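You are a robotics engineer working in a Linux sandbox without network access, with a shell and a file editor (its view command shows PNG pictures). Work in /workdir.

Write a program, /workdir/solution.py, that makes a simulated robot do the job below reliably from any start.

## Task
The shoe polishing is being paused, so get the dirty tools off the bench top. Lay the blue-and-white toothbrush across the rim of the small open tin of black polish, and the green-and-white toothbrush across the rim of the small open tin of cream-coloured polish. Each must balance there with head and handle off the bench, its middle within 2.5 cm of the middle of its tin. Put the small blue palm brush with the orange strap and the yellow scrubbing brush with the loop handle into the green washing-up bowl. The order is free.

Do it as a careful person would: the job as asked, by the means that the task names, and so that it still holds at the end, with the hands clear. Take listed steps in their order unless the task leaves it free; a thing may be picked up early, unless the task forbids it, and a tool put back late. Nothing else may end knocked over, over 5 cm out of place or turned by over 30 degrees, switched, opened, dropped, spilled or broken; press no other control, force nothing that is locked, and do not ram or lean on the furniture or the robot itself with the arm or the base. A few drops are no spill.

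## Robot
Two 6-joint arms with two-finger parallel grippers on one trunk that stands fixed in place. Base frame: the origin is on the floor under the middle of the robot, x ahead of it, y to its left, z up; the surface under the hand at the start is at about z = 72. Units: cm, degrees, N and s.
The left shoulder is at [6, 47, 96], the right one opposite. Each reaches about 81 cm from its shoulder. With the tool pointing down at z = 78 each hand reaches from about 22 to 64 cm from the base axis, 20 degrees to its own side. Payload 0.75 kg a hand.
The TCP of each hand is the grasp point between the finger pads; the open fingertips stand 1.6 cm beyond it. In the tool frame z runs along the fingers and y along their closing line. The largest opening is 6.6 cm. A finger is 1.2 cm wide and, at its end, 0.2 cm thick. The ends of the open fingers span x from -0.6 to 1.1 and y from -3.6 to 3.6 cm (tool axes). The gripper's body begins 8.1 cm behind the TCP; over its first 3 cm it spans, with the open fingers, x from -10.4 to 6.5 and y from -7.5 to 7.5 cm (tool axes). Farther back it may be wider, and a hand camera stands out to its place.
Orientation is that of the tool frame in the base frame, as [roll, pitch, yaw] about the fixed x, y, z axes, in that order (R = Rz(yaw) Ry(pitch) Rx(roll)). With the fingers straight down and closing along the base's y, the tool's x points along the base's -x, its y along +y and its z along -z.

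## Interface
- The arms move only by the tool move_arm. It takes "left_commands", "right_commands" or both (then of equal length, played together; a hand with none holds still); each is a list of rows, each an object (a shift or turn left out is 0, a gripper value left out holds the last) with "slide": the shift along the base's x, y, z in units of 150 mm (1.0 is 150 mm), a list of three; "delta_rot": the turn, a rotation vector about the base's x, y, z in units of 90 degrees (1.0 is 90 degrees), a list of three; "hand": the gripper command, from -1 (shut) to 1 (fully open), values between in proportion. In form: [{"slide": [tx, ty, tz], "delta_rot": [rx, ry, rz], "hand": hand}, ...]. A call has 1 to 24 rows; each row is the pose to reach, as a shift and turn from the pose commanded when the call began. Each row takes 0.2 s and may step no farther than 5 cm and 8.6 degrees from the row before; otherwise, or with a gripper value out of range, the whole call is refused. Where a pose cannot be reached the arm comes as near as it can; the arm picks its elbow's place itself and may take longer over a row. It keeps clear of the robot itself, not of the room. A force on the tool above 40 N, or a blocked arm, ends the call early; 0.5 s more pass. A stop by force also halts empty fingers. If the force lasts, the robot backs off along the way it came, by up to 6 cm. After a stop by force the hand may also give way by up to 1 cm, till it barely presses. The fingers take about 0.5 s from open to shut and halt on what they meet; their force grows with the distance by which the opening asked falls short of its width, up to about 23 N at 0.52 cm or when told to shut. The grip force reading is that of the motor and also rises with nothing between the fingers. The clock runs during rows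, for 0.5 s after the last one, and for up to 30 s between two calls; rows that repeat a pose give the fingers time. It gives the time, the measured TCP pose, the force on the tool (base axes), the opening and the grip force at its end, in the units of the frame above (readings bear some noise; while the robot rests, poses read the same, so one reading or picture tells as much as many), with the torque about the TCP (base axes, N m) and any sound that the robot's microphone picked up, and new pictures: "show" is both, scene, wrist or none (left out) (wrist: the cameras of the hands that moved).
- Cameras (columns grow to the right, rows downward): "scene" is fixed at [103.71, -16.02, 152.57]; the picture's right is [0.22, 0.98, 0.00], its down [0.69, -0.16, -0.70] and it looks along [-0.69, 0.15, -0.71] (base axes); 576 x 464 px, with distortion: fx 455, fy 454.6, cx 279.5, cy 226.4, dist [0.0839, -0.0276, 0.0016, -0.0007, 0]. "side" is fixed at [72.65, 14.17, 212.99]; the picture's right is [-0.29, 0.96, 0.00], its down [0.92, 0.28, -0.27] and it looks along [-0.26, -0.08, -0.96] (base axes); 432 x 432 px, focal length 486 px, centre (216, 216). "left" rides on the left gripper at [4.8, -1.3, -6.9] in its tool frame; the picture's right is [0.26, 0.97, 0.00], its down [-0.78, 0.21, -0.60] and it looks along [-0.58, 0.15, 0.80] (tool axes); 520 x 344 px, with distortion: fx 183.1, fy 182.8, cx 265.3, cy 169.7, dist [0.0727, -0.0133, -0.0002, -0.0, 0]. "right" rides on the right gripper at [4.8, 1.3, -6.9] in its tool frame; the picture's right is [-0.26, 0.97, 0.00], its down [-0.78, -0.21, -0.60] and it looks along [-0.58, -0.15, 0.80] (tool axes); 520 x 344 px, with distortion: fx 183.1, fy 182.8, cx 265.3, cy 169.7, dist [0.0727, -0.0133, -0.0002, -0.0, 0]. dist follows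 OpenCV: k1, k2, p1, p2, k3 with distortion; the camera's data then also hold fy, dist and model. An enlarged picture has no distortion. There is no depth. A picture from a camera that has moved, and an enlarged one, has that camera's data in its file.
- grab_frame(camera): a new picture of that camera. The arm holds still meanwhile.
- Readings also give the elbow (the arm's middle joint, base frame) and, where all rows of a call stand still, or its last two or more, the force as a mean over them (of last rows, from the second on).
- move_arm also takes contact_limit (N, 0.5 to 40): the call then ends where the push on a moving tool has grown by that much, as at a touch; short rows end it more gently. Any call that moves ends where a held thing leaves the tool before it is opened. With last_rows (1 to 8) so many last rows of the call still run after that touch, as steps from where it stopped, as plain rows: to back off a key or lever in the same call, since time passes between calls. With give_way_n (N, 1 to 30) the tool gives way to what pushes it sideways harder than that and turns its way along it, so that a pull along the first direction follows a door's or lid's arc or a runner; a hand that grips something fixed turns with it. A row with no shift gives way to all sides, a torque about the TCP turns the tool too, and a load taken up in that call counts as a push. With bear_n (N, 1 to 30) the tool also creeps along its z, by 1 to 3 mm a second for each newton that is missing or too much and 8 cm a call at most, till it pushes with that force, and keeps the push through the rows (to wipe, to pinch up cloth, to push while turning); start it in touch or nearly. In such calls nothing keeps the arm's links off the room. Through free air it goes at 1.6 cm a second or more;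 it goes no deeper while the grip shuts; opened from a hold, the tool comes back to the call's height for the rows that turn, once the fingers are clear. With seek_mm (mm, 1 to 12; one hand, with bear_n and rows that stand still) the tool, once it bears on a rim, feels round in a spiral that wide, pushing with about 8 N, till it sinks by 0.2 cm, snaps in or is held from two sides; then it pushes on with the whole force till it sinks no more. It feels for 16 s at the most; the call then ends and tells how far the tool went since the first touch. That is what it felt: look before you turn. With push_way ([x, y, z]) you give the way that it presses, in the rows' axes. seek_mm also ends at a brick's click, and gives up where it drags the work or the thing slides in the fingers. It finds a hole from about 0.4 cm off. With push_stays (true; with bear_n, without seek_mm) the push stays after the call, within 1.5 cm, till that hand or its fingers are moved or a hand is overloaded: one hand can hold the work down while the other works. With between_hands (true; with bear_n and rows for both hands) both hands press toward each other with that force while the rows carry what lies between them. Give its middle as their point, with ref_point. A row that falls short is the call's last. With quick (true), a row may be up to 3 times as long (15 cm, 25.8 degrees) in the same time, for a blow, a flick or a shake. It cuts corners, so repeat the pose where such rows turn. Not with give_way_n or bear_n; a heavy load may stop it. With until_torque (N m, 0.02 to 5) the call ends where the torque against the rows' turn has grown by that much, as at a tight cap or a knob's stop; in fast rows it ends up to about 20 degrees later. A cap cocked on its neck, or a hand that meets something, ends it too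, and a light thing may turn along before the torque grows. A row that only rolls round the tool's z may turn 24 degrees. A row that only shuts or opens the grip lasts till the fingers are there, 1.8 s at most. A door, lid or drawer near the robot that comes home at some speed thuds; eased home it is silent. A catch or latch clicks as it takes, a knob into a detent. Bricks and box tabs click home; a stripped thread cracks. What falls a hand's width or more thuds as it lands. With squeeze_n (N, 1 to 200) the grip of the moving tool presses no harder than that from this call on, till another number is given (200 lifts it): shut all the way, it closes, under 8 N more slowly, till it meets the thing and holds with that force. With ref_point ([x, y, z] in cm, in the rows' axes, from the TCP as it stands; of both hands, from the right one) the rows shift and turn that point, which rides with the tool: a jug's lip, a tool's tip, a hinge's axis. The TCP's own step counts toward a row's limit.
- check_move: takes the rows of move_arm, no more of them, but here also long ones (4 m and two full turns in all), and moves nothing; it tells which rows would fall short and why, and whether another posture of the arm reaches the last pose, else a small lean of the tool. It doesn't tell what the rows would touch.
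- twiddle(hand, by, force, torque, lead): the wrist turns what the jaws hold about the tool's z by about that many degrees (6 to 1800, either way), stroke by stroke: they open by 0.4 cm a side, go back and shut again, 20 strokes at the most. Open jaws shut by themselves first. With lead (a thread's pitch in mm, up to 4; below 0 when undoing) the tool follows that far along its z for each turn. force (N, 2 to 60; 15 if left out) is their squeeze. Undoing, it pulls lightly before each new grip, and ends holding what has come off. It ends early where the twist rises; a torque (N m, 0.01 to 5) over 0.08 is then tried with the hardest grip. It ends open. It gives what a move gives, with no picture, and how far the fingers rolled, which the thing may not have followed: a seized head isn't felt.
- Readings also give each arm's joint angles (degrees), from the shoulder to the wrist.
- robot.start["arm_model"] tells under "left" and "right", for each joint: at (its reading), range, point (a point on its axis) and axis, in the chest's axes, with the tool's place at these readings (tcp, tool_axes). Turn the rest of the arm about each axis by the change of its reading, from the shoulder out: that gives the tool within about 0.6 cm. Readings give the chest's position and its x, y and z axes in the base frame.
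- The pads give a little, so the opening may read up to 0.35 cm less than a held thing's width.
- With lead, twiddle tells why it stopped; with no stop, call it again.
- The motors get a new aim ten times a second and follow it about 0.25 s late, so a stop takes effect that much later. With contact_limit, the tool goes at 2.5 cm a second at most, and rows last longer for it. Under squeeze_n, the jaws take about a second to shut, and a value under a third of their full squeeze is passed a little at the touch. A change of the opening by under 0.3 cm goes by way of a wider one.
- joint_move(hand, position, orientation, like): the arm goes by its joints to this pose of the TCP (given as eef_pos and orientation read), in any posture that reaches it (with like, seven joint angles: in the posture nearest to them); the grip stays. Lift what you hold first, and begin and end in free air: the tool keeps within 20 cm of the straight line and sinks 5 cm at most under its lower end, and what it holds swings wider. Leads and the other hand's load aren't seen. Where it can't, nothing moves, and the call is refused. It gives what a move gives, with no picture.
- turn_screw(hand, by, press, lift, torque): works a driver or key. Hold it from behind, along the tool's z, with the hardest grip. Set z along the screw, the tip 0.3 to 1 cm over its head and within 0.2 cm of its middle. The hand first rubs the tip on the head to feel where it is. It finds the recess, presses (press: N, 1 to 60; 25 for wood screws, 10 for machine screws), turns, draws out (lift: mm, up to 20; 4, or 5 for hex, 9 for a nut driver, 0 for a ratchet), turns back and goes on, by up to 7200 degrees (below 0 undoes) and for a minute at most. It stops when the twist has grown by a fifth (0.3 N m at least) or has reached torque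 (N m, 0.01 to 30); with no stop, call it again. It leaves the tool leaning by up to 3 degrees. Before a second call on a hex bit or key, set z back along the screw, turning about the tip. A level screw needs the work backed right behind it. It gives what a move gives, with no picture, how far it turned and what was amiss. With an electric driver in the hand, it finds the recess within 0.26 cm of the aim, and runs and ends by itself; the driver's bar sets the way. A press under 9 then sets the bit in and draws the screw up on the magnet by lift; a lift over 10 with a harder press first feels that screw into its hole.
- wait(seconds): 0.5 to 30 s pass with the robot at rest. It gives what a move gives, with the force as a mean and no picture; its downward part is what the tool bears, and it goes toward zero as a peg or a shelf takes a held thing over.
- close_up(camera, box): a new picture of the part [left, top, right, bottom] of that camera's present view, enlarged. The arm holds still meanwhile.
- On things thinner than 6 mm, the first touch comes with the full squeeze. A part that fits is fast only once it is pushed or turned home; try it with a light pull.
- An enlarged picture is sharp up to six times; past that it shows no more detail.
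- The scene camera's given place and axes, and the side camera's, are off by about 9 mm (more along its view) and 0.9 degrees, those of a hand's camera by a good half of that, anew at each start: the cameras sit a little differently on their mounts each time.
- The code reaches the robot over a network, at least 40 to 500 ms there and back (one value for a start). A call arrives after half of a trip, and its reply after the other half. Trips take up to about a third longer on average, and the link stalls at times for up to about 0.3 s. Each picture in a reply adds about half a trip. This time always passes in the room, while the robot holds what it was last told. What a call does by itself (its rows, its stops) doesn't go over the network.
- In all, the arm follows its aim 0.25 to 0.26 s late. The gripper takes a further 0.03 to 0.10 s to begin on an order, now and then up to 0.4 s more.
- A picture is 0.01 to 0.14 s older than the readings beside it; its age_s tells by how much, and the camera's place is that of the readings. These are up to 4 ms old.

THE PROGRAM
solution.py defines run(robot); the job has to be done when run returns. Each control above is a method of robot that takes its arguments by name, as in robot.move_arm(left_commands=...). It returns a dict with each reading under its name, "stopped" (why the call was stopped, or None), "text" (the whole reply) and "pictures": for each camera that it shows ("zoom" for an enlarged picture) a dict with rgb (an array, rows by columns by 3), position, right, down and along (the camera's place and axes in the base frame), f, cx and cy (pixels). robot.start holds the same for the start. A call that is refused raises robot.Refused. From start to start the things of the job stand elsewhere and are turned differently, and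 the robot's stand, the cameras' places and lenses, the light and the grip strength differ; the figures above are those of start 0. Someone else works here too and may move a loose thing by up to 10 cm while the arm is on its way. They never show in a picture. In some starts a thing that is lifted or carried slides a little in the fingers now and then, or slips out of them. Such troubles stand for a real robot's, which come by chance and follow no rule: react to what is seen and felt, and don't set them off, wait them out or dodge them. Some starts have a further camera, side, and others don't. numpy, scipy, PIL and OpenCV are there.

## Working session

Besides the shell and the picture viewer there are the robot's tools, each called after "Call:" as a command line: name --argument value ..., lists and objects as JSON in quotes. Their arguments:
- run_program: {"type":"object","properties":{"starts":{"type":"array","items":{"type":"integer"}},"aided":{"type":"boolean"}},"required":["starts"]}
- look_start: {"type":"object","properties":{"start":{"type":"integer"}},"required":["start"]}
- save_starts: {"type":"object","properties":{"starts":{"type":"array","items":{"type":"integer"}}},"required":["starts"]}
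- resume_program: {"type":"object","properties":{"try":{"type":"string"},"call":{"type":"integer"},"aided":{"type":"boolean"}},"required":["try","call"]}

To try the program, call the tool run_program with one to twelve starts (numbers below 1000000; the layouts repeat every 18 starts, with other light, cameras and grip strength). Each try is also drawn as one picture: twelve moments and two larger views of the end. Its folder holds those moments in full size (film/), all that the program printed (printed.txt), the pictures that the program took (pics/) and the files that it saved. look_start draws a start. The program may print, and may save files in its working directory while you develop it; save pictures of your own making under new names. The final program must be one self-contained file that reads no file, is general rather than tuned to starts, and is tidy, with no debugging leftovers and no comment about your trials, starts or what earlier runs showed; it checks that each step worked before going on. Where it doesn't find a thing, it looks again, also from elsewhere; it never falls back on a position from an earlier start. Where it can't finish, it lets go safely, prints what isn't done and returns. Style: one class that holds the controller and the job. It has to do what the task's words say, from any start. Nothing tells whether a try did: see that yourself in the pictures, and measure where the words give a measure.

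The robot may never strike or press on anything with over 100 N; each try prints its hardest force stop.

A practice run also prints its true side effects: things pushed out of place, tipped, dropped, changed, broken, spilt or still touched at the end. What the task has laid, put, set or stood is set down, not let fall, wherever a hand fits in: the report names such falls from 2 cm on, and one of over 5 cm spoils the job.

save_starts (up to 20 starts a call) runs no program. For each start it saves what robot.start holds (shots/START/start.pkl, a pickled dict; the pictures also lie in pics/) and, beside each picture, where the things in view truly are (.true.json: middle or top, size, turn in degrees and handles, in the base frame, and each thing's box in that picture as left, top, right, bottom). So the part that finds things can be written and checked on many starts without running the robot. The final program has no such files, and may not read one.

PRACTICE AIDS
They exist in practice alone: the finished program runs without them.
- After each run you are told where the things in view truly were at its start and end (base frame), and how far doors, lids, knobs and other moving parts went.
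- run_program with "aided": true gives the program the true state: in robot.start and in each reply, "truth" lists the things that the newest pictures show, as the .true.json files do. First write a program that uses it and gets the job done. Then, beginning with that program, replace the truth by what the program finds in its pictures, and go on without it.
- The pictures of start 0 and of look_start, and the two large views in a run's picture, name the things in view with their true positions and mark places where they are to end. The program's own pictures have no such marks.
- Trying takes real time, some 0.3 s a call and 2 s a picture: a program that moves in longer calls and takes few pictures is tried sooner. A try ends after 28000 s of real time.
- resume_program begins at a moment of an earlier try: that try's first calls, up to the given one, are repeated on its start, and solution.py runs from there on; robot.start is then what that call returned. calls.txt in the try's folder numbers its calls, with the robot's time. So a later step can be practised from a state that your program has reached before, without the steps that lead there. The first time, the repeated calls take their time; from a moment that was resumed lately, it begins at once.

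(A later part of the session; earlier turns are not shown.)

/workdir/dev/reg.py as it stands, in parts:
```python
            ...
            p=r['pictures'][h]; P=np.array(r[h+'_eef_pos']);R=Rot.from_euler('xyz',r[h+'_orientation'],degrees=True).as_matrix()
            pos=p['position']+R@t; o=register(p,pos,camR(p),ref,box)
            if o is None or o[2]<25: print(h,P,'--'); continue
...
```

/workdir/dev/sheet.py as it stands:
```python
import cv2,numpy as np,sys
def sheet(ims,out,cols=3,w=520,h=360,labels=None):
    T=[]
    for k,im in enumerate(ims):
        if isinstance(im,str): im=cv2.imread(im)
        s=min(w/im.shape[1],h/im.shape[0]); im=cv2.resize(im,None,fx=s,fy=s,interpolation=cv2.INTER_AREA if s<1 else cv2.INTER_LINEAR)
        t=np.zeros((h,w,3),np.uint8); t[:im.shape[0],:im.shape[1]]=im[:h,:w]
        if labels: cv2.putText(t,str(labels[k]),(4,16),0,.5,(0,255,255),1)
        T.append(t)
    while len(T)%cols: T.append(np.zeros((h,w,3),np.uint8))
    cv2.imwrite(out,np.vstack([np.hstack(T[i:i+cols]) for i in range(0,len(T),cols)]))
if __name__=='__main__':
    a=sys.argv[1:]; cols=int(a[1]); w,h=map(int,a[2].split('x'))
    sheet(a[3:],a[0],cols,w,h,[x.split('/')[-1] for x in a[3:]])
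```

View /workdir/dev/a.png

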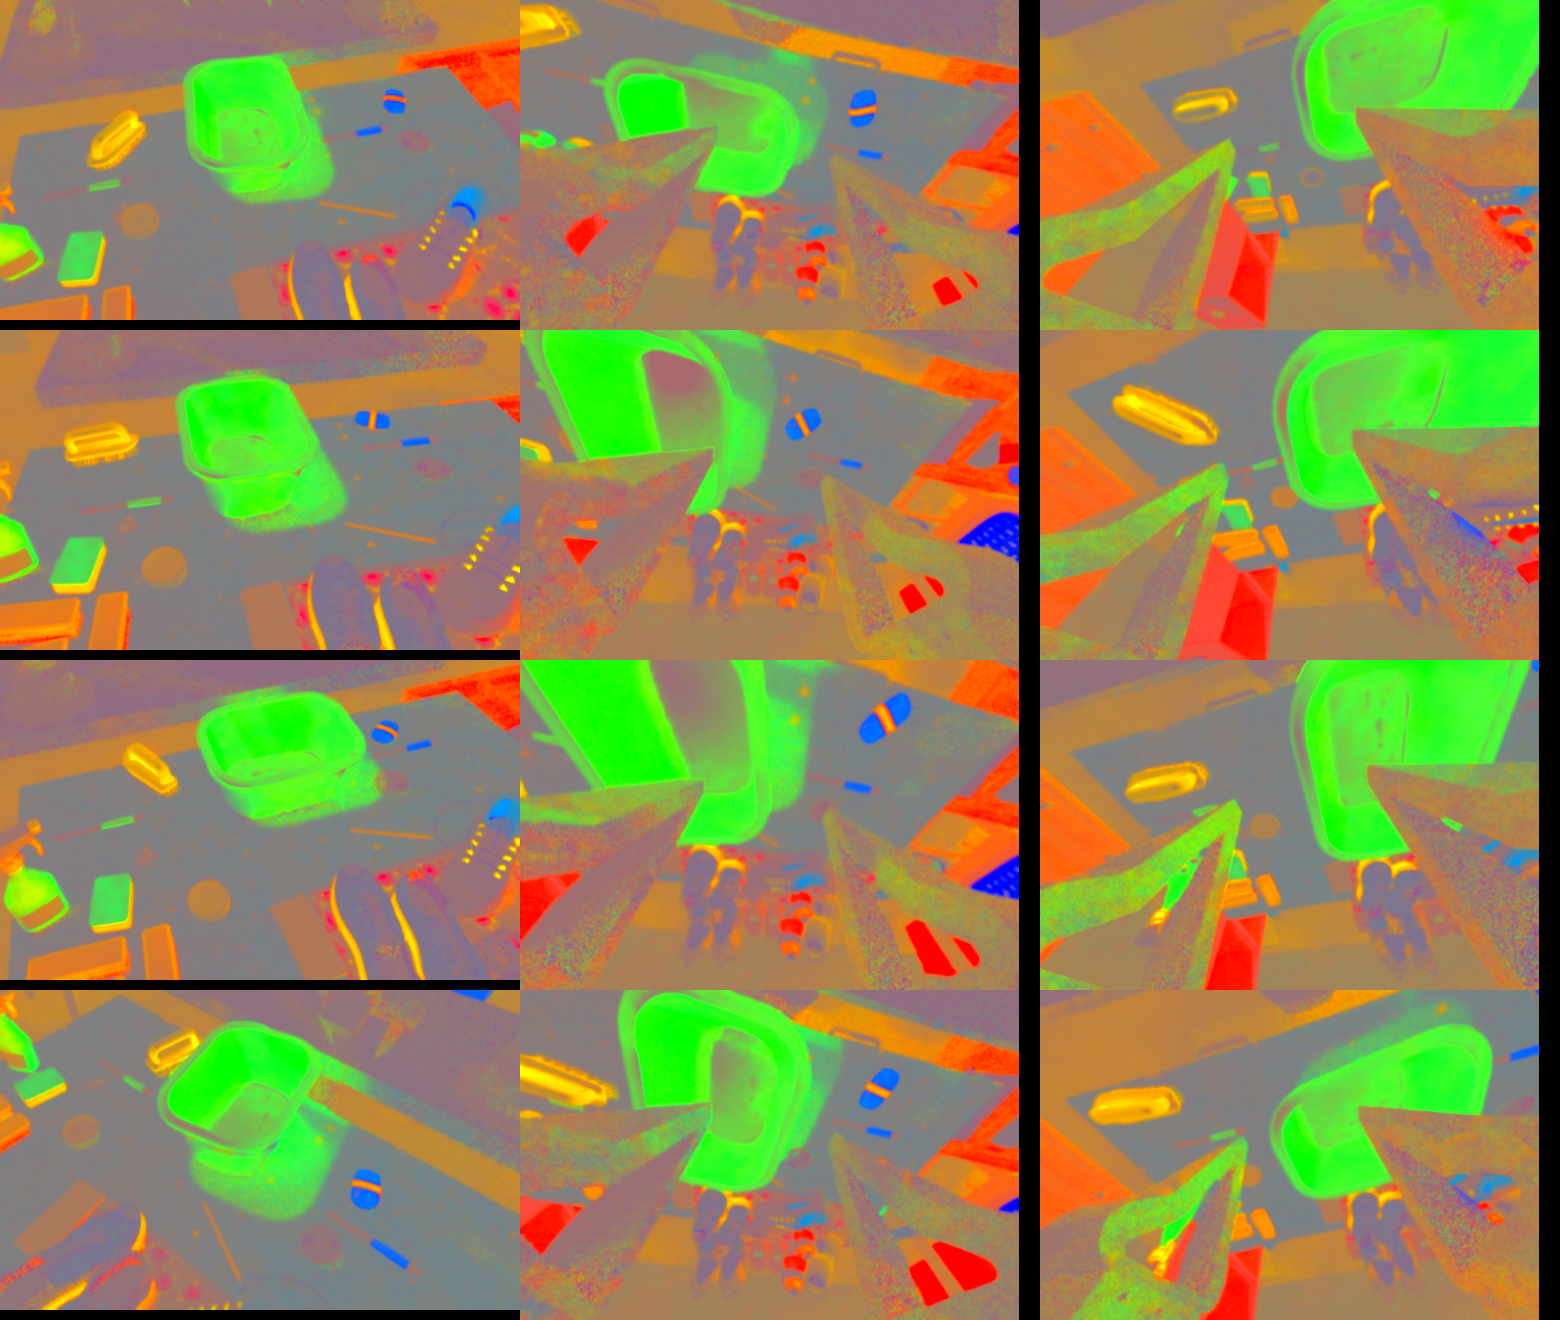

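```bash
mkdir -p /workdir/src; cd /workdir; cat > src/a_head.py <<'E'
"""Clears a shoe-polishing bench: two brushes into the bowl, two toothbrushes onto their tins.

Things are found by matching the outlines of simple 3D shapes to colour contrast. A Kalman
filter keeps their places together with the errors of the cameras and of the arms' readings.
Grasp and set-down poses are chosen together, for reach and for clearance. Units: cm, degrees.
"""
import itertools
from types import SimpleNamespace

import cv2
import numpy as np
from scipy.spatial.transform import Rotation

BENCH = 72.0
UP = np.array([0.0, 0.0, 1.0])
SIDE = {"left": 1, "right": -1}

E
cat > src/b_geom.py <<'E'

# ------------------------------------------------------------------ geometry

def unit(v):
    return v / np.maximum(np.linalg.norm(v, axis=-1, keepdims=True), 1e-9)


def wrap(angle, period=360.0):
    return (angle + period / 2) % period - period / 2


def rotation(vector):
    """Matrix (or matrices) of a rotation vector in degrees."""
    return Rotation.from_rotvec(vector, degrees=True).as_matrix()


def rotvec(matrix):
    return Rotation.from_matrix(matrix).as_rotvec(degrees=True)


def about(axis, angle):
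    """Rotation about the x (0), y (1) or z (2) axis by an angle or by each of several."""
    return rotation(np.multiply.outer(angle, np.eye(3)[axis]))


def grid(*axes):
    return np.stack(np.meshgrid(*axes, indexing="ij"), -1).reshape(-1, len(axes))


def span(half, step):
    n = int(half / step + 1e-6)
    return np.arange(-n, n + 1) * step


def ramp(x, low, high):
    return np.clip((x - low) / (high - low), 0, 1)


def rounded_box(half_x, half_y, radius, z):
    """Outline of a level rectangle with round corners."""
    a = np.radians(np.arange(7.5, 360, 15))
    c, s = np.cos(a), np.sin(a)
    return np.c_[np.sign(c) * (half_x - radius) + radius * c,
                 np.sign(s) * (half_y - radius) + radius * s, np.full(len(a), z)]


def rod(*sections):
    """Convex body along x from its elliptic sections (x, half width, z, half height)."""
    a = np.radians(np.arange(0, 360, 30))
    return np.vstack([np.c_[np.full(len(a), x), w * np.cos(a), z + h * np.sin(a)]
                      for x, w, z, h in sections])


def mirrored(*points):
    return np.array([(x, s * y, z) for x, y, z in points for s in (1, -1)], float)

E
cat > src/c_models.py <<'E'

# ------------------------------------------------------------------ the things
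# A shape's origin is the middle of its foot, x is along it. Each of its convex parts names
# the colour features in which it stands out. "spot" is a point sure to have its main colour.

def shape(parts, spot, colour, height, period, step, depth, good=0.55):
    return SimpleNamespace(parts=parts, spot=np.array(spot, float), colour=colour, height=height,
                           period=period, step=step, depth=depth, good=good)


def toothbrush(colour):
    grip = rod((-6.9, .66, .45, .45), (-4.5, .73, .45, .45), (-2, .65, .45, .42), (0, .5, .42, .35))
    butt = rod((-9.5, .2, .45, .15), (-9, .58, .45, .4), (-6.9, .66, .45, .45))
    neck = rod((0, .5, .42, .35), (5.8, .35, .35, .25))
    head = rod((5.4, .35, .35, .25), (6.3, .62, .6, .55), (9.4, .55, .6, .55))
    parts = [(grip, (colour,))] + [(part, ("light",)) for part in (butt, neck, head)]
    return shape(parts, (-3.5, 0, .5), colour, .5, 360, .4, .55)


def tin(colour, features):
    return shape([(rounded_box(3.6, 3.6, 3.6, 1.95), features)], (0, 0, 1.9), colour, 1.95, 0, .5, .9)


PALM_BACK = np.vstack([rounded_box(3.8, 2.2, 1.5, 1.15), rounded_box(4.1, 2.45, 1.7, 1.8),
                       rounded_box(3.7, 2.1, 1.5, 2.45), rounded_box(2.6, 1.3, 1.2, 2.8)])
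SCRUB_PLATE = mirrored(*[(x, y, z) for z in (2.7, 3.5) for x, y in
                         ((-8.1, 2), (-7.5, 2.6), (4.3, 3.15), (5.7, 2.7), (8.1, .4))])
SCRUB_LOOP = rod((-7.6, .6, 5, 1.5), (-6.8, 1.3, 5.5, 2), (-5.2, .9, 6, 2.4), (3.4, .9, 6, 2.4),
                 (5.2, 1.3, 5.4, 2), (6.4, .6, 4.6, 1.1))
SCRUB_LOOP = np.vstack([SCRUB_LOOP, rod((-5.4, 1.35, 7.5, .9), (3.6, 1.35, 7.5, .9))])
BOWL_RIM = np.vstack([rounded_box(17, 13, 8, 14), rounded_box(16.6, 12.6, 7.6, 14.8)])
BOWL_BODY = np.vstack([BOWL_RIM, rounded_box(13, 9, 6, 0)])
BOTTLE = np.vstack([rounded_box(4, 2.6, 2.4, .5), rounded_box(4, 2.6, 2.4, 9), rounded_box(1.4, 1.4, 1.4, 16)])

SHAPES = {
    "bowl": shape([(BOWL_RIM, ("plastic",))], (0, 0, 14.5), None, 14.5, 180, 1.2, 1.4),
    "palm brush": shape([(PALM_BACK, ("blue", "orange"))], (2, 0, 2), "blue", 2, 180, .6, .9),
    "scrubbing brush": shape([(SCRUB_PLATE, ("yellow",)), (SCRUB_LOOP, ("yellow",))],
                             (-1, 0, 7.5), "yellow", 5, 360, .8, .9),
    "blue toothbrush": toothbrush("blue"),
    "green toothbrush": toothbrush("green"),
    "black tin": tin("black", ("neutral", "dark")),
    "cream tin": tin("cream", ("cream",)),
    "spray bottle": shape([(BOTTLE, ("green",))], (0, 0, 10), "green", 7, 180, .8, 1.0),
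}

E
cat > src/d_vision.py <<'E'

# ------------------------------------------------------------------ pictures

def make_view(picture):
    """A picture freed of lens distortion, with its camera as given."""
    rgb = np.ascontiguousarray(picture["rgb"], np.uint8)
    lens = np.array([[picture["f"], 0, picture["cx"]],
                     [0, picture.get("fy", picture["f"]), picture["cy"]], [0, 0, 1]], float)
    known = np.ones(rgb.shape[:2], np.uint8)
    if picture.get("dist") is not None:
        dist = np.array(picture["dist"], float)
        rgb = cv2.undistort(rgb, lens, dist)
        known = (cv2.undistort(known * 255, lens, dist) > 250).astype(np.uint8)
    u, _, v = np.linalg.svd(np.array([picture[k] for k in ("right", "down", "along")], float))
    return SimpleNamespace(rgb=rgb, lens=lens, known=known, axes=u @ v,
                           eye=np.array(picture["position"], float))


def project(view, points):
    """Pixels of points; those behind the camera land far outside the picture."""
    m = (view.lens @ view.axes).astype(np.float32)
    c = (np.asarray(points, np.float32) - view.eye.astype(np.float32)) @ m.T
    return np.where(c[..., 2:] > .05, c[..., :2] / np.maximum(c[..., 2:], .05), np.float32(-1e4))


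def sample(image, pixels):
    """Image values at pixels of any array shape, zero outside the picture."""
    flat = pixels.reshape(-1, 2).astype(np.float32)
    padded = np.pad(flat, ((0, -len(flat) % 1024), (0, 0))).reshape(-1, 1024, 2)
    values = cv2.remap(image, padded, None, cv2.INTER_LINEAR)
    return values.reshape((-1,) + image.shape[2:])[:len(flat)].reshape(pixels.shape[:-1] + image.shape[2:])


def paint(mask, view, points, value, grow=0):
    """Fills the picture of a convex body into a mask."""
    depth = (points - view.eye) @ view.axes[2]
    points = points + np.maximum(.3 - depth, 0)[:, None] * view.axes[2]
    if depth.max() > .3:
        hull = cv2.convexHull(np.clip(project(view, points), -2e4, 2e4).round().astype(np.int32))
        cv2.fillConvexPoly(mask, hull, value)
        if grow:
            cv2.polylines(mask, [hull], True, value, 2 * grow + 1)


def bench_colour(view):
    """Mean RGB of the bare, lit bench top: the reference for this camera's colour cast."""
    points = grid(np.arange(24, 62, .7), np.arange(-55, 55, .7), [BENCH])
    rgb = sample(view.rgb, project(view, points)).astype(float)
    tint = np.log((rgb[:, ::2] + 6) / (rgb[:, 1:2] + 6))
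    plain = (rgb.min(1) > 45) & (rgb.max(1) < 220) & (np.abs(tint).max(1) < .3)
    near = plain
    for radius in (.15, .08, .05):
        near = plain & (np.linalg.norm(tint - np.median(tint[near], 0), axis=1) < radius)
    return np.median(rgb[near], 0)


def features(view, blur):
    """Colour features, scaled so that a step of 1 is a clear edge, and colour classes (0 to 1)."""
    rgb = cv2.GaussianBlur(view.rgb.astype(np.float32), (0, 0), blur) * (100 / view.white).astype(np.float32)
    r, g, b = np.moveaxis(np.log(rgb + 6), -1, 0)
    light = (r + g + b) / 3 - np.float32(np.log(106))
    green, blue, yellow = g - (r + b) / 2, b - (r + g) / 2, np.minimum(r, g + .1) - b
    plastic = rgb[..., 1] - (rgb[..., 0] + rgb[..., 2]) / 2
    edges = {"light": light / .25, "dark": -light / .3, "neutral": (r - g) / .06,
             "green": np.minimum(g - r, g - b + .05) / .12, "blue": blue / .2, "orange": (r - g) / .3,
             "yellow": yellow * ramp(light, -1.3, -.5) / .2, "plastic": plastic / 15,
             "cream": (light + 2 * np.clip(r - b, 0, .35)) / .35}
    classes = {"green": ramp(np.minimum(g - r, g - b + .05), .04, .16),
               "blue": ramp(blue, .1, .3),
               "yellow": ramp(yellow, .15, .35) * ramp(r - g, .45, .35),
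               "cream": ramp(light + 2 * np.clip(r - b, 0, .3), .1, .4) * ramp(r - b, .6, .5) * ramp(r - g, -.02, .04),
               "black": ramp(light, .05, -.15) * ramp(np.abs(r - b), .3, .2) * ramp(np.abs(green), .3, .2),
               "bench": ramp(np.hypot(r - g, b - g), .11, .06)}
    return edges, classes


def outline(model, origin, axes, eye):
    """Points on the visible outline of a placed shape, with their outward normals, by feature."""
    ahead = unit(origin + model.height * UP - eye)
    across = unit(np.cross(ahead, [.3, 1, .1]))
    frame = np.array([across, np.cross(ahead, across), ahead])

    def flat(points):
        c = (points - eye) @ frame.T
        return (100 * c[:, :2] / np.maximum(c[:, 2:], .5)).astype(np.float32)

    bodies = [points @ axes.T + origin for points, _ in model.parts]
    rings = [body[cv2.convexHull(flat(body), returnPoints=False)[:, 0]] for body in bodies]
    found = {}
    for ring, (_, kinds) in zip(rings, model.parts):
        closed = np.vstack([ring, ring[:1]])
        sides = np.diff(closed, axis=0)
        normals = np.cross(sides, unit(ring - eye))
        way = np.r_[0, np.cumsum(np.linalg.norm(normals, axis=1) + 1e-6)]
        count = int(way[-1] / model.step) + 1
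        at = (np.arange(count) + .5) * way[-1] / count
        i = np.searchsorted(way, at) - 1
        points = closed[i] + sides[i] * ((at - way[i]) / np.diff(way)[i])[:, None]
        keep = np.ones(count, bool)
        for other, (_, other_kinds) in zip(rings, model.parts):
            if other is not ring and other_kinds == kinds:
                polygon = flat(other)
                keep &= [cv2.pointPolygonTest(polygon, (float(u), float(v)), False) < 0 for u, v in flat(points)]
        found.setdefault(kinds, []).append(np.c_[points, unit(normals[i])][keep])
    return {kinds: np.vstack(rows) for kinds, rows in found.items()}


def match(view, maps, known, model, origin, axes, shifts, depths, thin=1):
    """Merit, edge quality and visible share of a shape's outline at each shift of its place."""
    total, seen, count = 0, 0, 0
    for kinds, rows in outline(model, origin, axes, view.eye).items():
        points, normals = rows[::thin, :3], rows[::thin, 3:]
        for depth in depths:
            inner = project(view, (points - min(depth, .7 * model.depth) * normals) + shifts[:, None])
            outer = project(view, (points + depth * normals) + shifts[:, None])
            visible = (sample(known, inner) > .99) & (sample(known, outer) > .99)
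            step = np.max([sample(maps[k], inner) - sample(maps[k], outer) for k in kinds], axis=0)
            total = total + (step / np.sqrt(1 + step * step) * visible).sum(1)
            seen = seen + visible.sum(1)
            count += len(points)
    return (total - .3 * seen) / count, total / np.maximum(seen, 1), seen / count


def locate(view, known, model, middle, radius, z=BENCH, yaws=None, lie=np.eye(3)):
    """Best match of a shape that stands at height z within a radius of a place, or None."""
    middle = np.array([middle[0], middle[1], z])
    pixel = np.linalg.norm(middle + model.height * UP - view.eye) / view.lens[0, 0]
    maps, classes = features(view, max(.7, .1 / pixel))
    known = known.astype(np.float32)
    spots = grid(*[span(radius + 4 * bool(model.period), model.step)] * 2, [0]) + middle
    if model.colour:
        at = project(view, spots + (lie @ model.spot)[2] * UP)
        hidden = sample(known, at) < .99 if radius < 5 else False
        spots = spots[(sample(classes[model.colour], at) * sample(known, at) > .5) | hidden]
    if yaws is None:
        yaws = np.arange(0, model.period or 1, 7.5)
    rough = []
    for yaw in yaws:
        axes = about(2, yaw) @ lie
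        origins = spots - axes @ model.spot * [1, 1, 0]
        origins = origins[np.linalg.norm(origins - middle, axis=1) <= radius]
        cells = np.floor((origins[:, :2] - middle[:2]) / 30 + .5) @ [1, 100]
        for cell in np.unique(cells):
            group = origins[cells == cell]
            centre = group.mean(0)
            merit = match(view, maps, known, model, centre, axes, group - centre,
                          [max(model.depth, 2 * pixel)], thin=2)[0]
            rough.append((merit.max(), group[merit.argmax()], yaw))
    starts = []
    for _, origin, yaw in sorted(rough, key=lambda r: -r[0]):
        if len(starts) < 3 and all(np.linalg.norm(origin - o) > 2 or abs(wrap(yaw - y, model.period or 360)) > 25
                                   for o, y in starts):
            starts.append((origin, yaw))
    fits = [refine(view, maps, known, model, origin, yaw, lie, pixel) for origin, yaw in starts]
    for fit in fits:
        fit.colour = colour_share(view, classes, known, model, fit, lie)
    fits = [fit for fit in fits if fit.quality > model.good and fit.visible > .25 and fit.colour > .55]
    return max(fits, key=lambda fit: fit.merit, default=None)


def refine(view, maps, known, model, origin, yaw, lie, pixel):
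    """Climbs to the nearest best match."""
    depths = [max(.15, 1.2 * pixel), max(.6 * model.depth, 2 * pixel)]
    for scale in (1, 1, .5, .25, .12):
        shifts = grid(*[span(2, 1) * scale * model.step * .6] * 2, [0])
        best = None
        for turn in (0, -4 * scale, 4 * scale) if model.period else (0,):
            merit, quality, visible = match(view, maps, known, model, origin, about(2, yaw + turn) @ lie, shifts, depths)
            i = merit.argmax()
            if best is None or merit[i] > best.merit:
                best = SimpleNamespace(origin=origin + shifts[i], yaw=yaw + turn, merit=merit[i],
                                       quality=quality[i], visible=visible[i])
        origin, yaw = best.origin, best.yaw
    return best


def colour_share(view, classes, known, model, fit, lie):
    """How much of the main part of a matched shape has the shape's colour."""
    if not model.colour:
        return 1.0
    body = model.parts[0][0]
    middle = body.mean(0)
    points = np.vstack([middle + k * (body - middle) for k in (.3, .55, .8)])
    at = project(view, points @ (about(2, fit.yaw) @ lie).T + fit.origin)
    visible = sample(known, at) > .99
    return sample(classes[model.colour], at)[visible].mean() if visible.any() else 0.0


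# ------------------------------------------------------------------ the hand

def finger_edges(width):
    """Points and directions along the finger edges that a hand's camera sees (tool frame)."""
    points, directions = [], []
    for s in (-1, 1):
        corners = np.array([(1.52, 1.07, -1.5), (.85, -.13, 1.6), (.85, 0, 1.6), (-.22, 0, 1.6), (-1.07, 0, -3)])
        corners = (corners + [0, width / 2, 0]) * [1, s, 1]
        for i, at in ((0, np.linspace(0, .93, 20)), (2, np.linspace(.2, .8, 6)), (3, np.linspace(.05, 1, 20))):
            side = corners[i + 1] - corners[i]
            points.append(corners[i] + at[:, None] * side)
            directions.append(np.tile(s * unit(side), (len(at), 1)))
    return np.vstack(points), np.vstack(directions)


def finger_bodies(width):
    """Convex bodies (tool frame) that cover the fingers."""
    tip = [(.85, 0, 1.6), (-.25, 0, 1.6), (.85, .1, 1.6), (-1.9, 0, -7.5), (1.75, 0, -3), (1.85, 1.7, -3), (-1, 1.7, -3)]
    root = [(x, y, z) for x, z in ((1.8, -2.7), (2.8, -4.4), (3, -5.6), (2.6, -7.5), (-1.9, -7.5)) for y in (0, 2.6)]
    return [(np.array(body) + [0, width / 2, 0]) * [1, s, 1] for body in (tip, root) for s in (-1, 1)]


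def mount_error(shots):
    """Where a hand's camera truly sits, as a shift in the tool frame, from its fingers' edges."""
    best = np.zeros(3)
    for half, step, gap in ((1.8, .2, 4), (.3, .05, 2)):
        shifts = grid(*[span(half, step)] * 3) + best
        score = 0
        for view, tcp, axes, width in shots:
            points, directions = finger_edges(width)
            points = (points - shifts[:, None]) @ axes.T + tcp
            at = project(view, points)
            along = unit(project(view, points + .02 * directions @ axes.T) - at)
            normal = gap * along[..., ::-1] * [-1, 1]
            grey = cv2.GaussianBlur(np.log(view.rgb.mean(2, dtype=np.float32) + 12), (0, 0), gap / 2.5)
            score = score + np.clip(sample(grey, at + normal) - sample(grey, at - normal), -.5, .8).mean(1)
        best = shifts[score.argmax()]
    return best

E
cat > dev/off.py <<'E'
import sys,json,pickle,time; sys.path.insert(0,'/workdir/dev')
from sheet import sheet
exec(''.join(open(f'/workdir/src/{n}.py').read() for n in ('a_head','b_geom','c_models','d_vision')))
np.set_printoptions(suppress=True,precision=2,linewidth=200)
NAMES={'washing up bowl':'bowl','blue palm brush':'palm brush','scrubbing brush':'scrubbing brush','tin of black polish':'black tin','tin of clear polish':'cream tin','shoe cleaner spray':'spray bottle'}
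def tname(x):
    if x['name']=='toothbrush': return 'blue toothbrush' if x['centre'][1]>0 else 'green toothbrush'
    return NAMES.get(x['name'])
def load(i):
    s=pickle.load(open(f'/workdir/shots/{i}/start.pkl','rb')); T={}
    for c in s['pictures']:
      for x in json.load(open(f'/workdir/shots/{i}/pics/000_{c}.true.json'))['things']:
        if 'size' in x and tname(x): T[tname(x)]=x
    return s,T
def draw(im,view,model,fit,lie=np.eye(3),col=(0,0,255)):
    for rows in outline(model,fit.origin,about(2,fit.yaw)@lie,view.eye).values():
        for u in project(view,rows[:,:3]): cv2.circle(im,(int(round(u[0])),int(round(u[1]))),0,col,-1)
E
cat > dev/t8.py <<'E'
from off import *
ims=[]
for i in range(18):
    s,T=load(i); v=make_view(s['pictures']['scene']); v.white=bench_colour(v); im=v.rgb[:,:,::-1].copy(); known=v.known.copy(); o=[];t0=time.time()
    for n,m in SHAPES.items():
        f=locate(v,known,m,(40,0) if n=='bowl' else (46,0) if n!='spray bottle' else (58,-50),22 if n in('bowl','spray bottle') else 60)
        if f is None: o.append(n[:7]+' ---'); continue
        draw(im,v,m,f)
        if n=='bowl': paint(known,v,BOWL_BODY@about(2,f.yaw).T+f.origin,0,1)
        e=f.origin[:2]-T[n]['centre'][:2] if n in T else f.origin[:2]
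        o.append('%s %.1f,%.1f,%.0f q%.2f'%(n[:7],*e,wrap(f.yaw-T[n]['yaw'],m.period) if m.period and n in T else 0,f.quality))
    print(i,' | '.join(o),'%.0fs'%(time.time()-t0)); ims.append(im[100:])
sheet(ims[:9],'/workdir/dev/a.png',3,576,364);sheet(ims[9:],'/workdir/dev/b.png',3,576,364)
E
cd dev; time python3 t8.py
```

```text
0 bowl 0.3,-0.7,1 q0.82 | palm br 0.2,-1.1,2 q0.88 | scrubbi 0.9,-0.6,3 q0.75 | blue to 0.2,-0.8,1 q0.88 | green t 0.9,-0.5,1 q0.77 | black t 0.1,-0.9,0 q0.82 | cream t 0.7,-0.3,0 q0.92 | spray b 58.6,-52.0,0 q0.90 3s
1 bowl -1.4,-0.5,2 q0.76 | palm br -1.4,-0.4,2 q0.85 | scrubbi -1.0,-0.6,2 q0.63 | blue to -1.4,-0.2,1 q0.88 | green t -1.0,-0.6,1 q0.77 | black t -1.3,-0.3,0 q0.86 | cream t -0.9,-0.3,0 q0.94 | spray b --- 4s
2 bowl 1.7,1.3,-0 q0.63 | palm br 1.3,0.5,-1 q0.88 | scrubbi 4.2,6.4,0 q0.56 | blue to 0.8,0.5,1 q0.86 | green t 1.5,2.4,0 q0.72 | black t 0.7,1.0,0 q0.84 | cream t 1.0,2.4,0 q0.89 | spray b 63.7,-52.3,0 q0.69 4s
3 bowl 0.3,1.7,0 q0.78 | palm br 0.2,2.0,0 q0.84 | scrubbi 1.5,2.2,-0 q0.71 | blue to 0.3,2.2,2 q0.87 | green t 1.1,2.2,1 q0.80 | black t 0.2,2.1,0 q0.84 | cream t 0.8,2.0,0 q0.95 | spray b --- 3s
4 bowl -2.0,-0.8,-0 q0.68 | palm br -2.5,-0.4,0 q0.84 | scrubbi -2.6,-0.6,1 q0.74 | blue to -2.7,0.2,1 q0.86 | green t -1.7,-1.0,1 q0.82 | black t -2.5,-0.1,0 q0.81 | cream t -1.5,-0.9,0 q0.92 | spray b 58.9,-35.5,0 q0.72 3s
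5 bowl -3.5,-3.3,-3 q0.61 | palm br -2.0,-2.6,-4 q0.87 | scrubbi -1.5,-3.8,2 q0.65 | blue to -1.9,-2.4,0 q0.86 | green t -1.6,-3.7,0 q0.73 | black t -1.4,-2.2,0 q0.85 | cream t -1.1,-3.1,0 q0.91 | spray b --- 3s
6 bowl -1.2,-0.4,1 q0.78 | palm br -0.8,-0.1,-3 q0.87 | scrubbi -0.6,-0.9,1 q0.72 | blue to -1.1,0.3,1 q0.89 | green t -0.4,-0.7,1 q0.82 | black t -1.1,0.1,0 q0.79 | cream t -0.3,-0.3,0 q0.94 | spray b 57.6,-52.3,0 q0.65 3s
7 bowl -0.0,1.8,-2 q0.81 | palm br 0.1,1.8,6 q0.88 | scrubbi 0.4,2.8,2 q0.81 | blue to -0.0,1.9,0 q0.88 | green t -0.0,2.6,0 q0.81 | black t 0.0,1.6,0 q0.80 | cream t -0.3,2.4,0 q0.94 | spray b --- 3s
8 bowl 0.3,0.7,0 q0.76 | palm br -0.0,1.1,0 q0.87 | scrubbi -9.4,65.2,-179 q0.56 | blue to -0.3,1.5,2 q0.86 | green t 1.5,1.0,1 q0.73 | black t 0.1,1.4,0 q0.84 | cream t 1.2,1.1,0 q0.88 | spray b 59.3,-45.4,0 q0.92 3s
9 bowl --- | palm br 0.9,-0.3,-2 q0.84 | scrubbi 0.3,-2.0,3 q0.69 | blue to 1.0,-0.2,0 q0.89 | green t 0.3,-2.1,-0 q0.72 | black t 1.1,-0.2,0 q0.84 | cream t 0.8,-1.6,0 q0.86 | spray b 58.2,-54.3,0 q0.85 6s
10 bowl -3.3,0.7,-2 q0.65 | palm br -4.1,3.2,1 q0.79 | scrubbi -2.3,0.1,2 q0.77 | blue to -3.3,2.7,1 q0.83 | green t -2.2,0.3,1 q0.86 | black t -2.6,1.6,0 q0.78 | cream t -2.0,0.5,0 q0.93 | spray b 57.1,-57.9,0 q0.57 3s
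11 bowl 0.9,-1.5,1 q0.90 | palm br 1.0,-2.3,5 q0.87 | scrubbi 1.7,-1.3,2 q0.68 | blue to 0.9,-2.1,1 q0.87 | green t 1.5,-1.2,1 q0.85 | black t 0.7,-2.0,0 q0.84 | cream t 1.3,-1.1,0 q0.96 | spray b 67.6,-46.1,0 q0.77 3s
12 bowl 0.3,1.3,-1 q0.73 | palm br 0.6,2.2,-3 q0.83 | scrubbi 0.6,1.3,-0 q0.89 | blue to 0.7,2.7,0 q0.86 | green t 0.5,1.4,0 q0.86 | black t 0.8,1.9,0 q0.79 | cream t 0.6,1.2,0 q0.95 | spray b 56.0,-33.9,0 q0.69 3s
13 bowl 1.2,0.5,-1 q0.78 | palm br 1.6,0.4,-4 q0.83 | scrubbi 1.4,1.5,-1 q0.82 | blue to 1.4,0.4,0 q0.90 | green t 1.0,1.2,-0 q0.74 | black t 1.4,0.3,0 q0.86 | cream t 0.8,1.1,0 q0.93 | spray b 66.3,-34.1,0 q0.56 3s
14 bowl -0.6,-1.3,1 q0.83 | palm br -0.2,-1.3,-6 q0.86 | scrubbi -0.1,-1.3,3 q0.78 | blue to -0.4,-1.2,1 q0.87 | green t -0.2,-1.2,0 q0.78 | black t -0.4,-1.2,0 q0.85 | cream t -0.2,-1.0,0 q0.94 | spray b --- 3s
15 bowl -0.4,-0.8,1 q0.81 | palm br -0.7,-1.0,2 q0.85 | scrubbi 0.1,-0.3,1 q0.80 | blue to -0.8,-0.8,1 q0.87 | green t 0.0,0.0,1 q0.78 | black t -0.6,-0.9,0 q0.83 | cream t -0.3,-0.2,0 q0.93 | spray b --- 3s
16 bowl -2.5,1.7,-2 q0.65 | palm br -1.7,3.2,-12 q0.85 | scrubbi -1.0,1.3,-1 q0.75 | blue to -1.4,3.5,1 q0.84 | green t -0.9,1.1,0 q0.77 | black t -0.8,2.5,0 q0.83 | cream t -0.5,1.2,0 q0.93 | spray b 58.5,-49.9,0 q0.64 3s
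17 bowl -0.3,0.3,-1 q0.63 | palm br 39.7,12.9,21 q0.91 | scrubbi -0.4,0.2,-1 q0.74 | blue to -0.6,0.9,0 q0.88 | green t -0.5,-0.2,0 q0.77 | black t -33.7,-25.2,0 q0.84 | cream t -0.3,0.4,0 q0.88 | spray b 56.9,-40.8,0 q0.57 3s
real	1m0.583s
user	1m2.860s
sys	0m2.251s
```

View /workdir/dev/b.png

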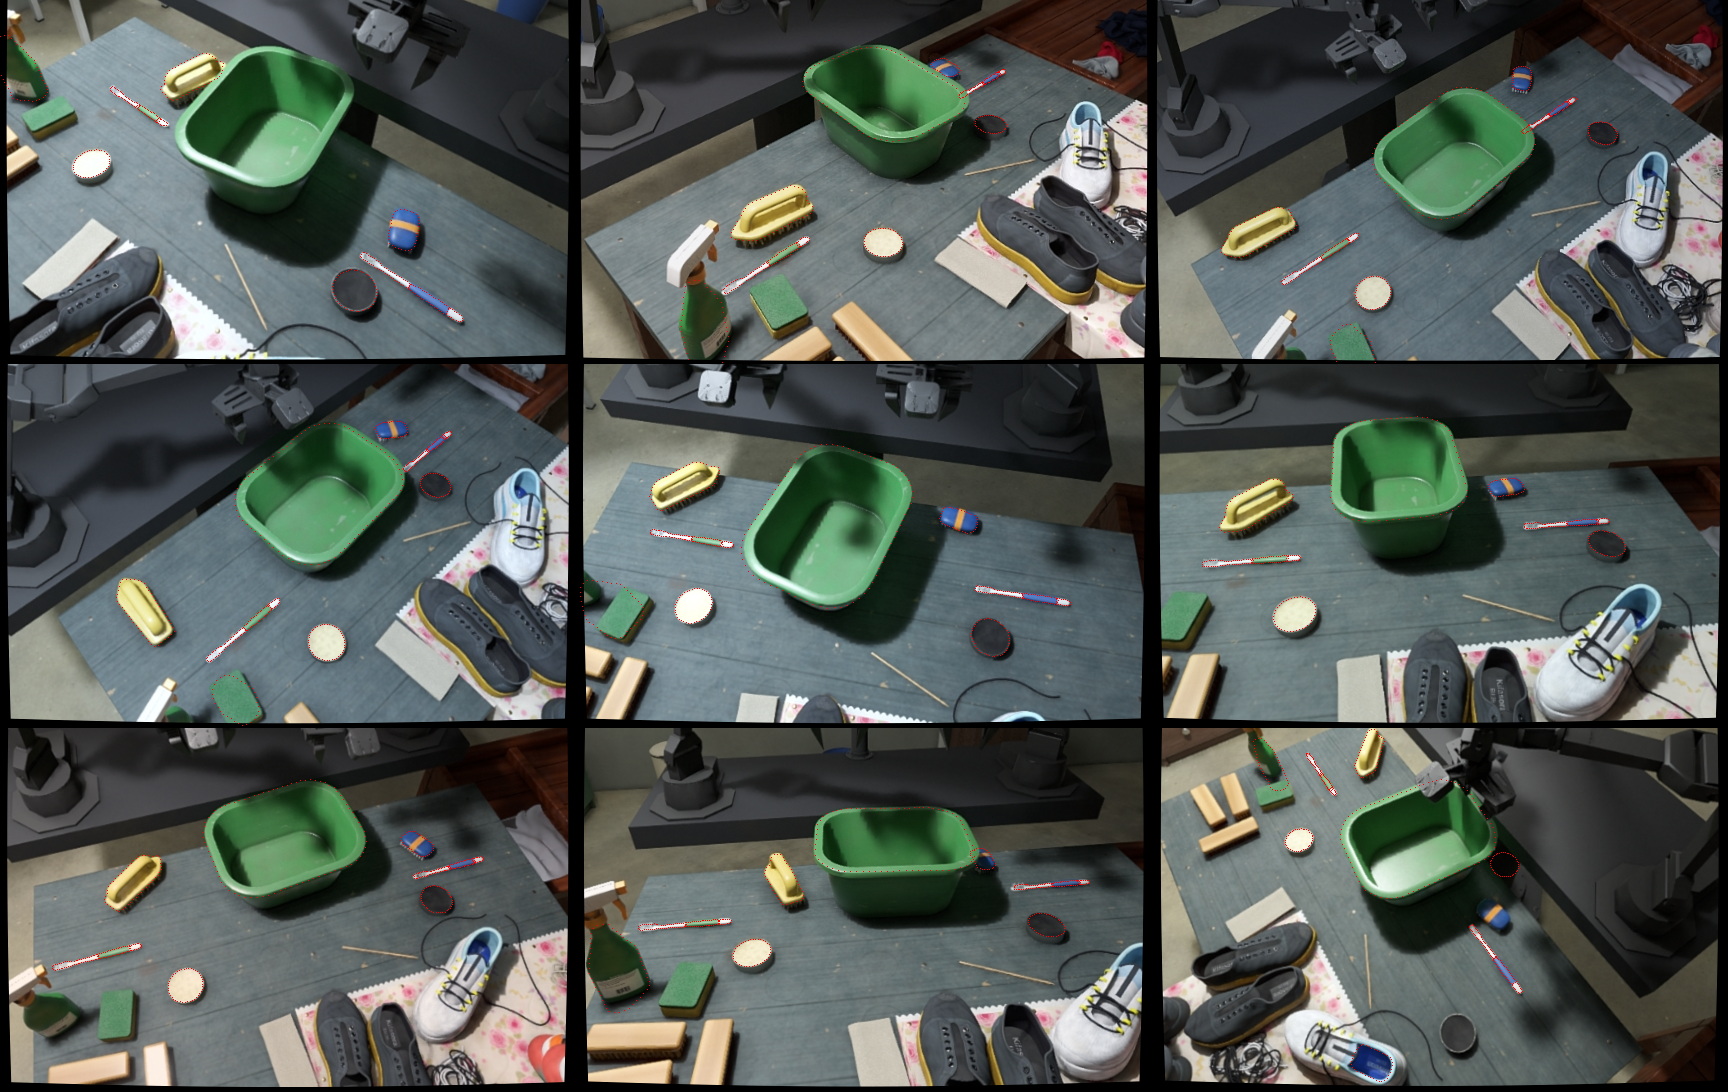

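```bash
cd /workdir/dev; cat > t9.py <<'E'
from off import *
ims=[];lab=[]
def one(p,white,n,c,r=8):
    v=make_view(p); v.white=white; m=SHAPES[n]; m.good=0
    f=locate(v,v.known,m,c,r); im=v.rgb[:,:,::-1].copy()
    if f:
        for rows in outline(m,f.origin,about(2,f.yaw),v.eye).values():
            for u in project(v,rows[:,:3]): cv2.circle(im,(int(round(u[0])),int(round(u[1]))),2,(0,0,255),-1)
    ims.append(im);lab.append('%.2f'%f.quality if f else '-')
    return v
L=pickle.load(open('../runs/002_start0/log.pkl','rb')); w=bench_colour(make_view(L[0][1]['pictures']['scene']))
Z=[r['pictures']['zoom'] for t,r in L if t=='zoom']
one(Z[1],w,'palm brush',(34,40));v=one(Z[2],w,'scrubbing brush',(33,-34));
e,c=features(v,2); ims.append(cv2.cvtColor(np.clip(e['yellow']*50+60,0,255).astype('u1'),cv2.COLOR_GRAY2BGR));lab.append('')
v=one(Z[3],w,'bowl',(39,-3))
L=dict(pickle.load(open('../runs/003_start4/log.pkl','rb')))
for cam in('scene','side'):
    w=bench_colour(make_view(L['start']['pictures'][cam]))
    for t,n,c in(('scrub','scrubbing brush',(28,-22)),('palm','palm brush',(35,29))): one(L[t+'_'+cam]['pictures']['zoom'],w,n,c)
for i in (10,16,6,17):
    s,T=load(i); v=make_view(s['pictures']['scene']); v.white=bench_colour(v); im=v.rgb[:,:,::-1].copy()
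    f=locate(v,v.known,SHAPES['cream tin'],T['cream tin']['centre'],8); d=f.origin-T['cream tin']['centre']
    o=np.array([{10:(62,-56),16:(57,-51),6:(57,-51),17:(57,-46)}[i]+(72,)],float)[0]+d*[1,1,0]
    u=project(v,o+10*UP).astype(int); x0,y0=max(0,u[0]-80),min(464-160,max(0,u[1]-80))
    im=cv2.resize(im[y0:y0+160,x0:x0+160],None,fx=2.5,fy=2.5,interpolation=cv2.INTER_CUBIC)
    for rows in outline(SHAPES['spray bottle'],o,about(2,-70),v.eye).values():
        for q in project(v,rows[:,:3]): cv2.circle(im,tuple(((q-[x0,y0]+.5)*2.5).astype(int)),1,(0,0,255),-1)
    ims.append(im);lab.append(i)
sheet(ims,'a.png',4,420,380,lab)
E
python3 t9.py
```

```text
(no output)
```

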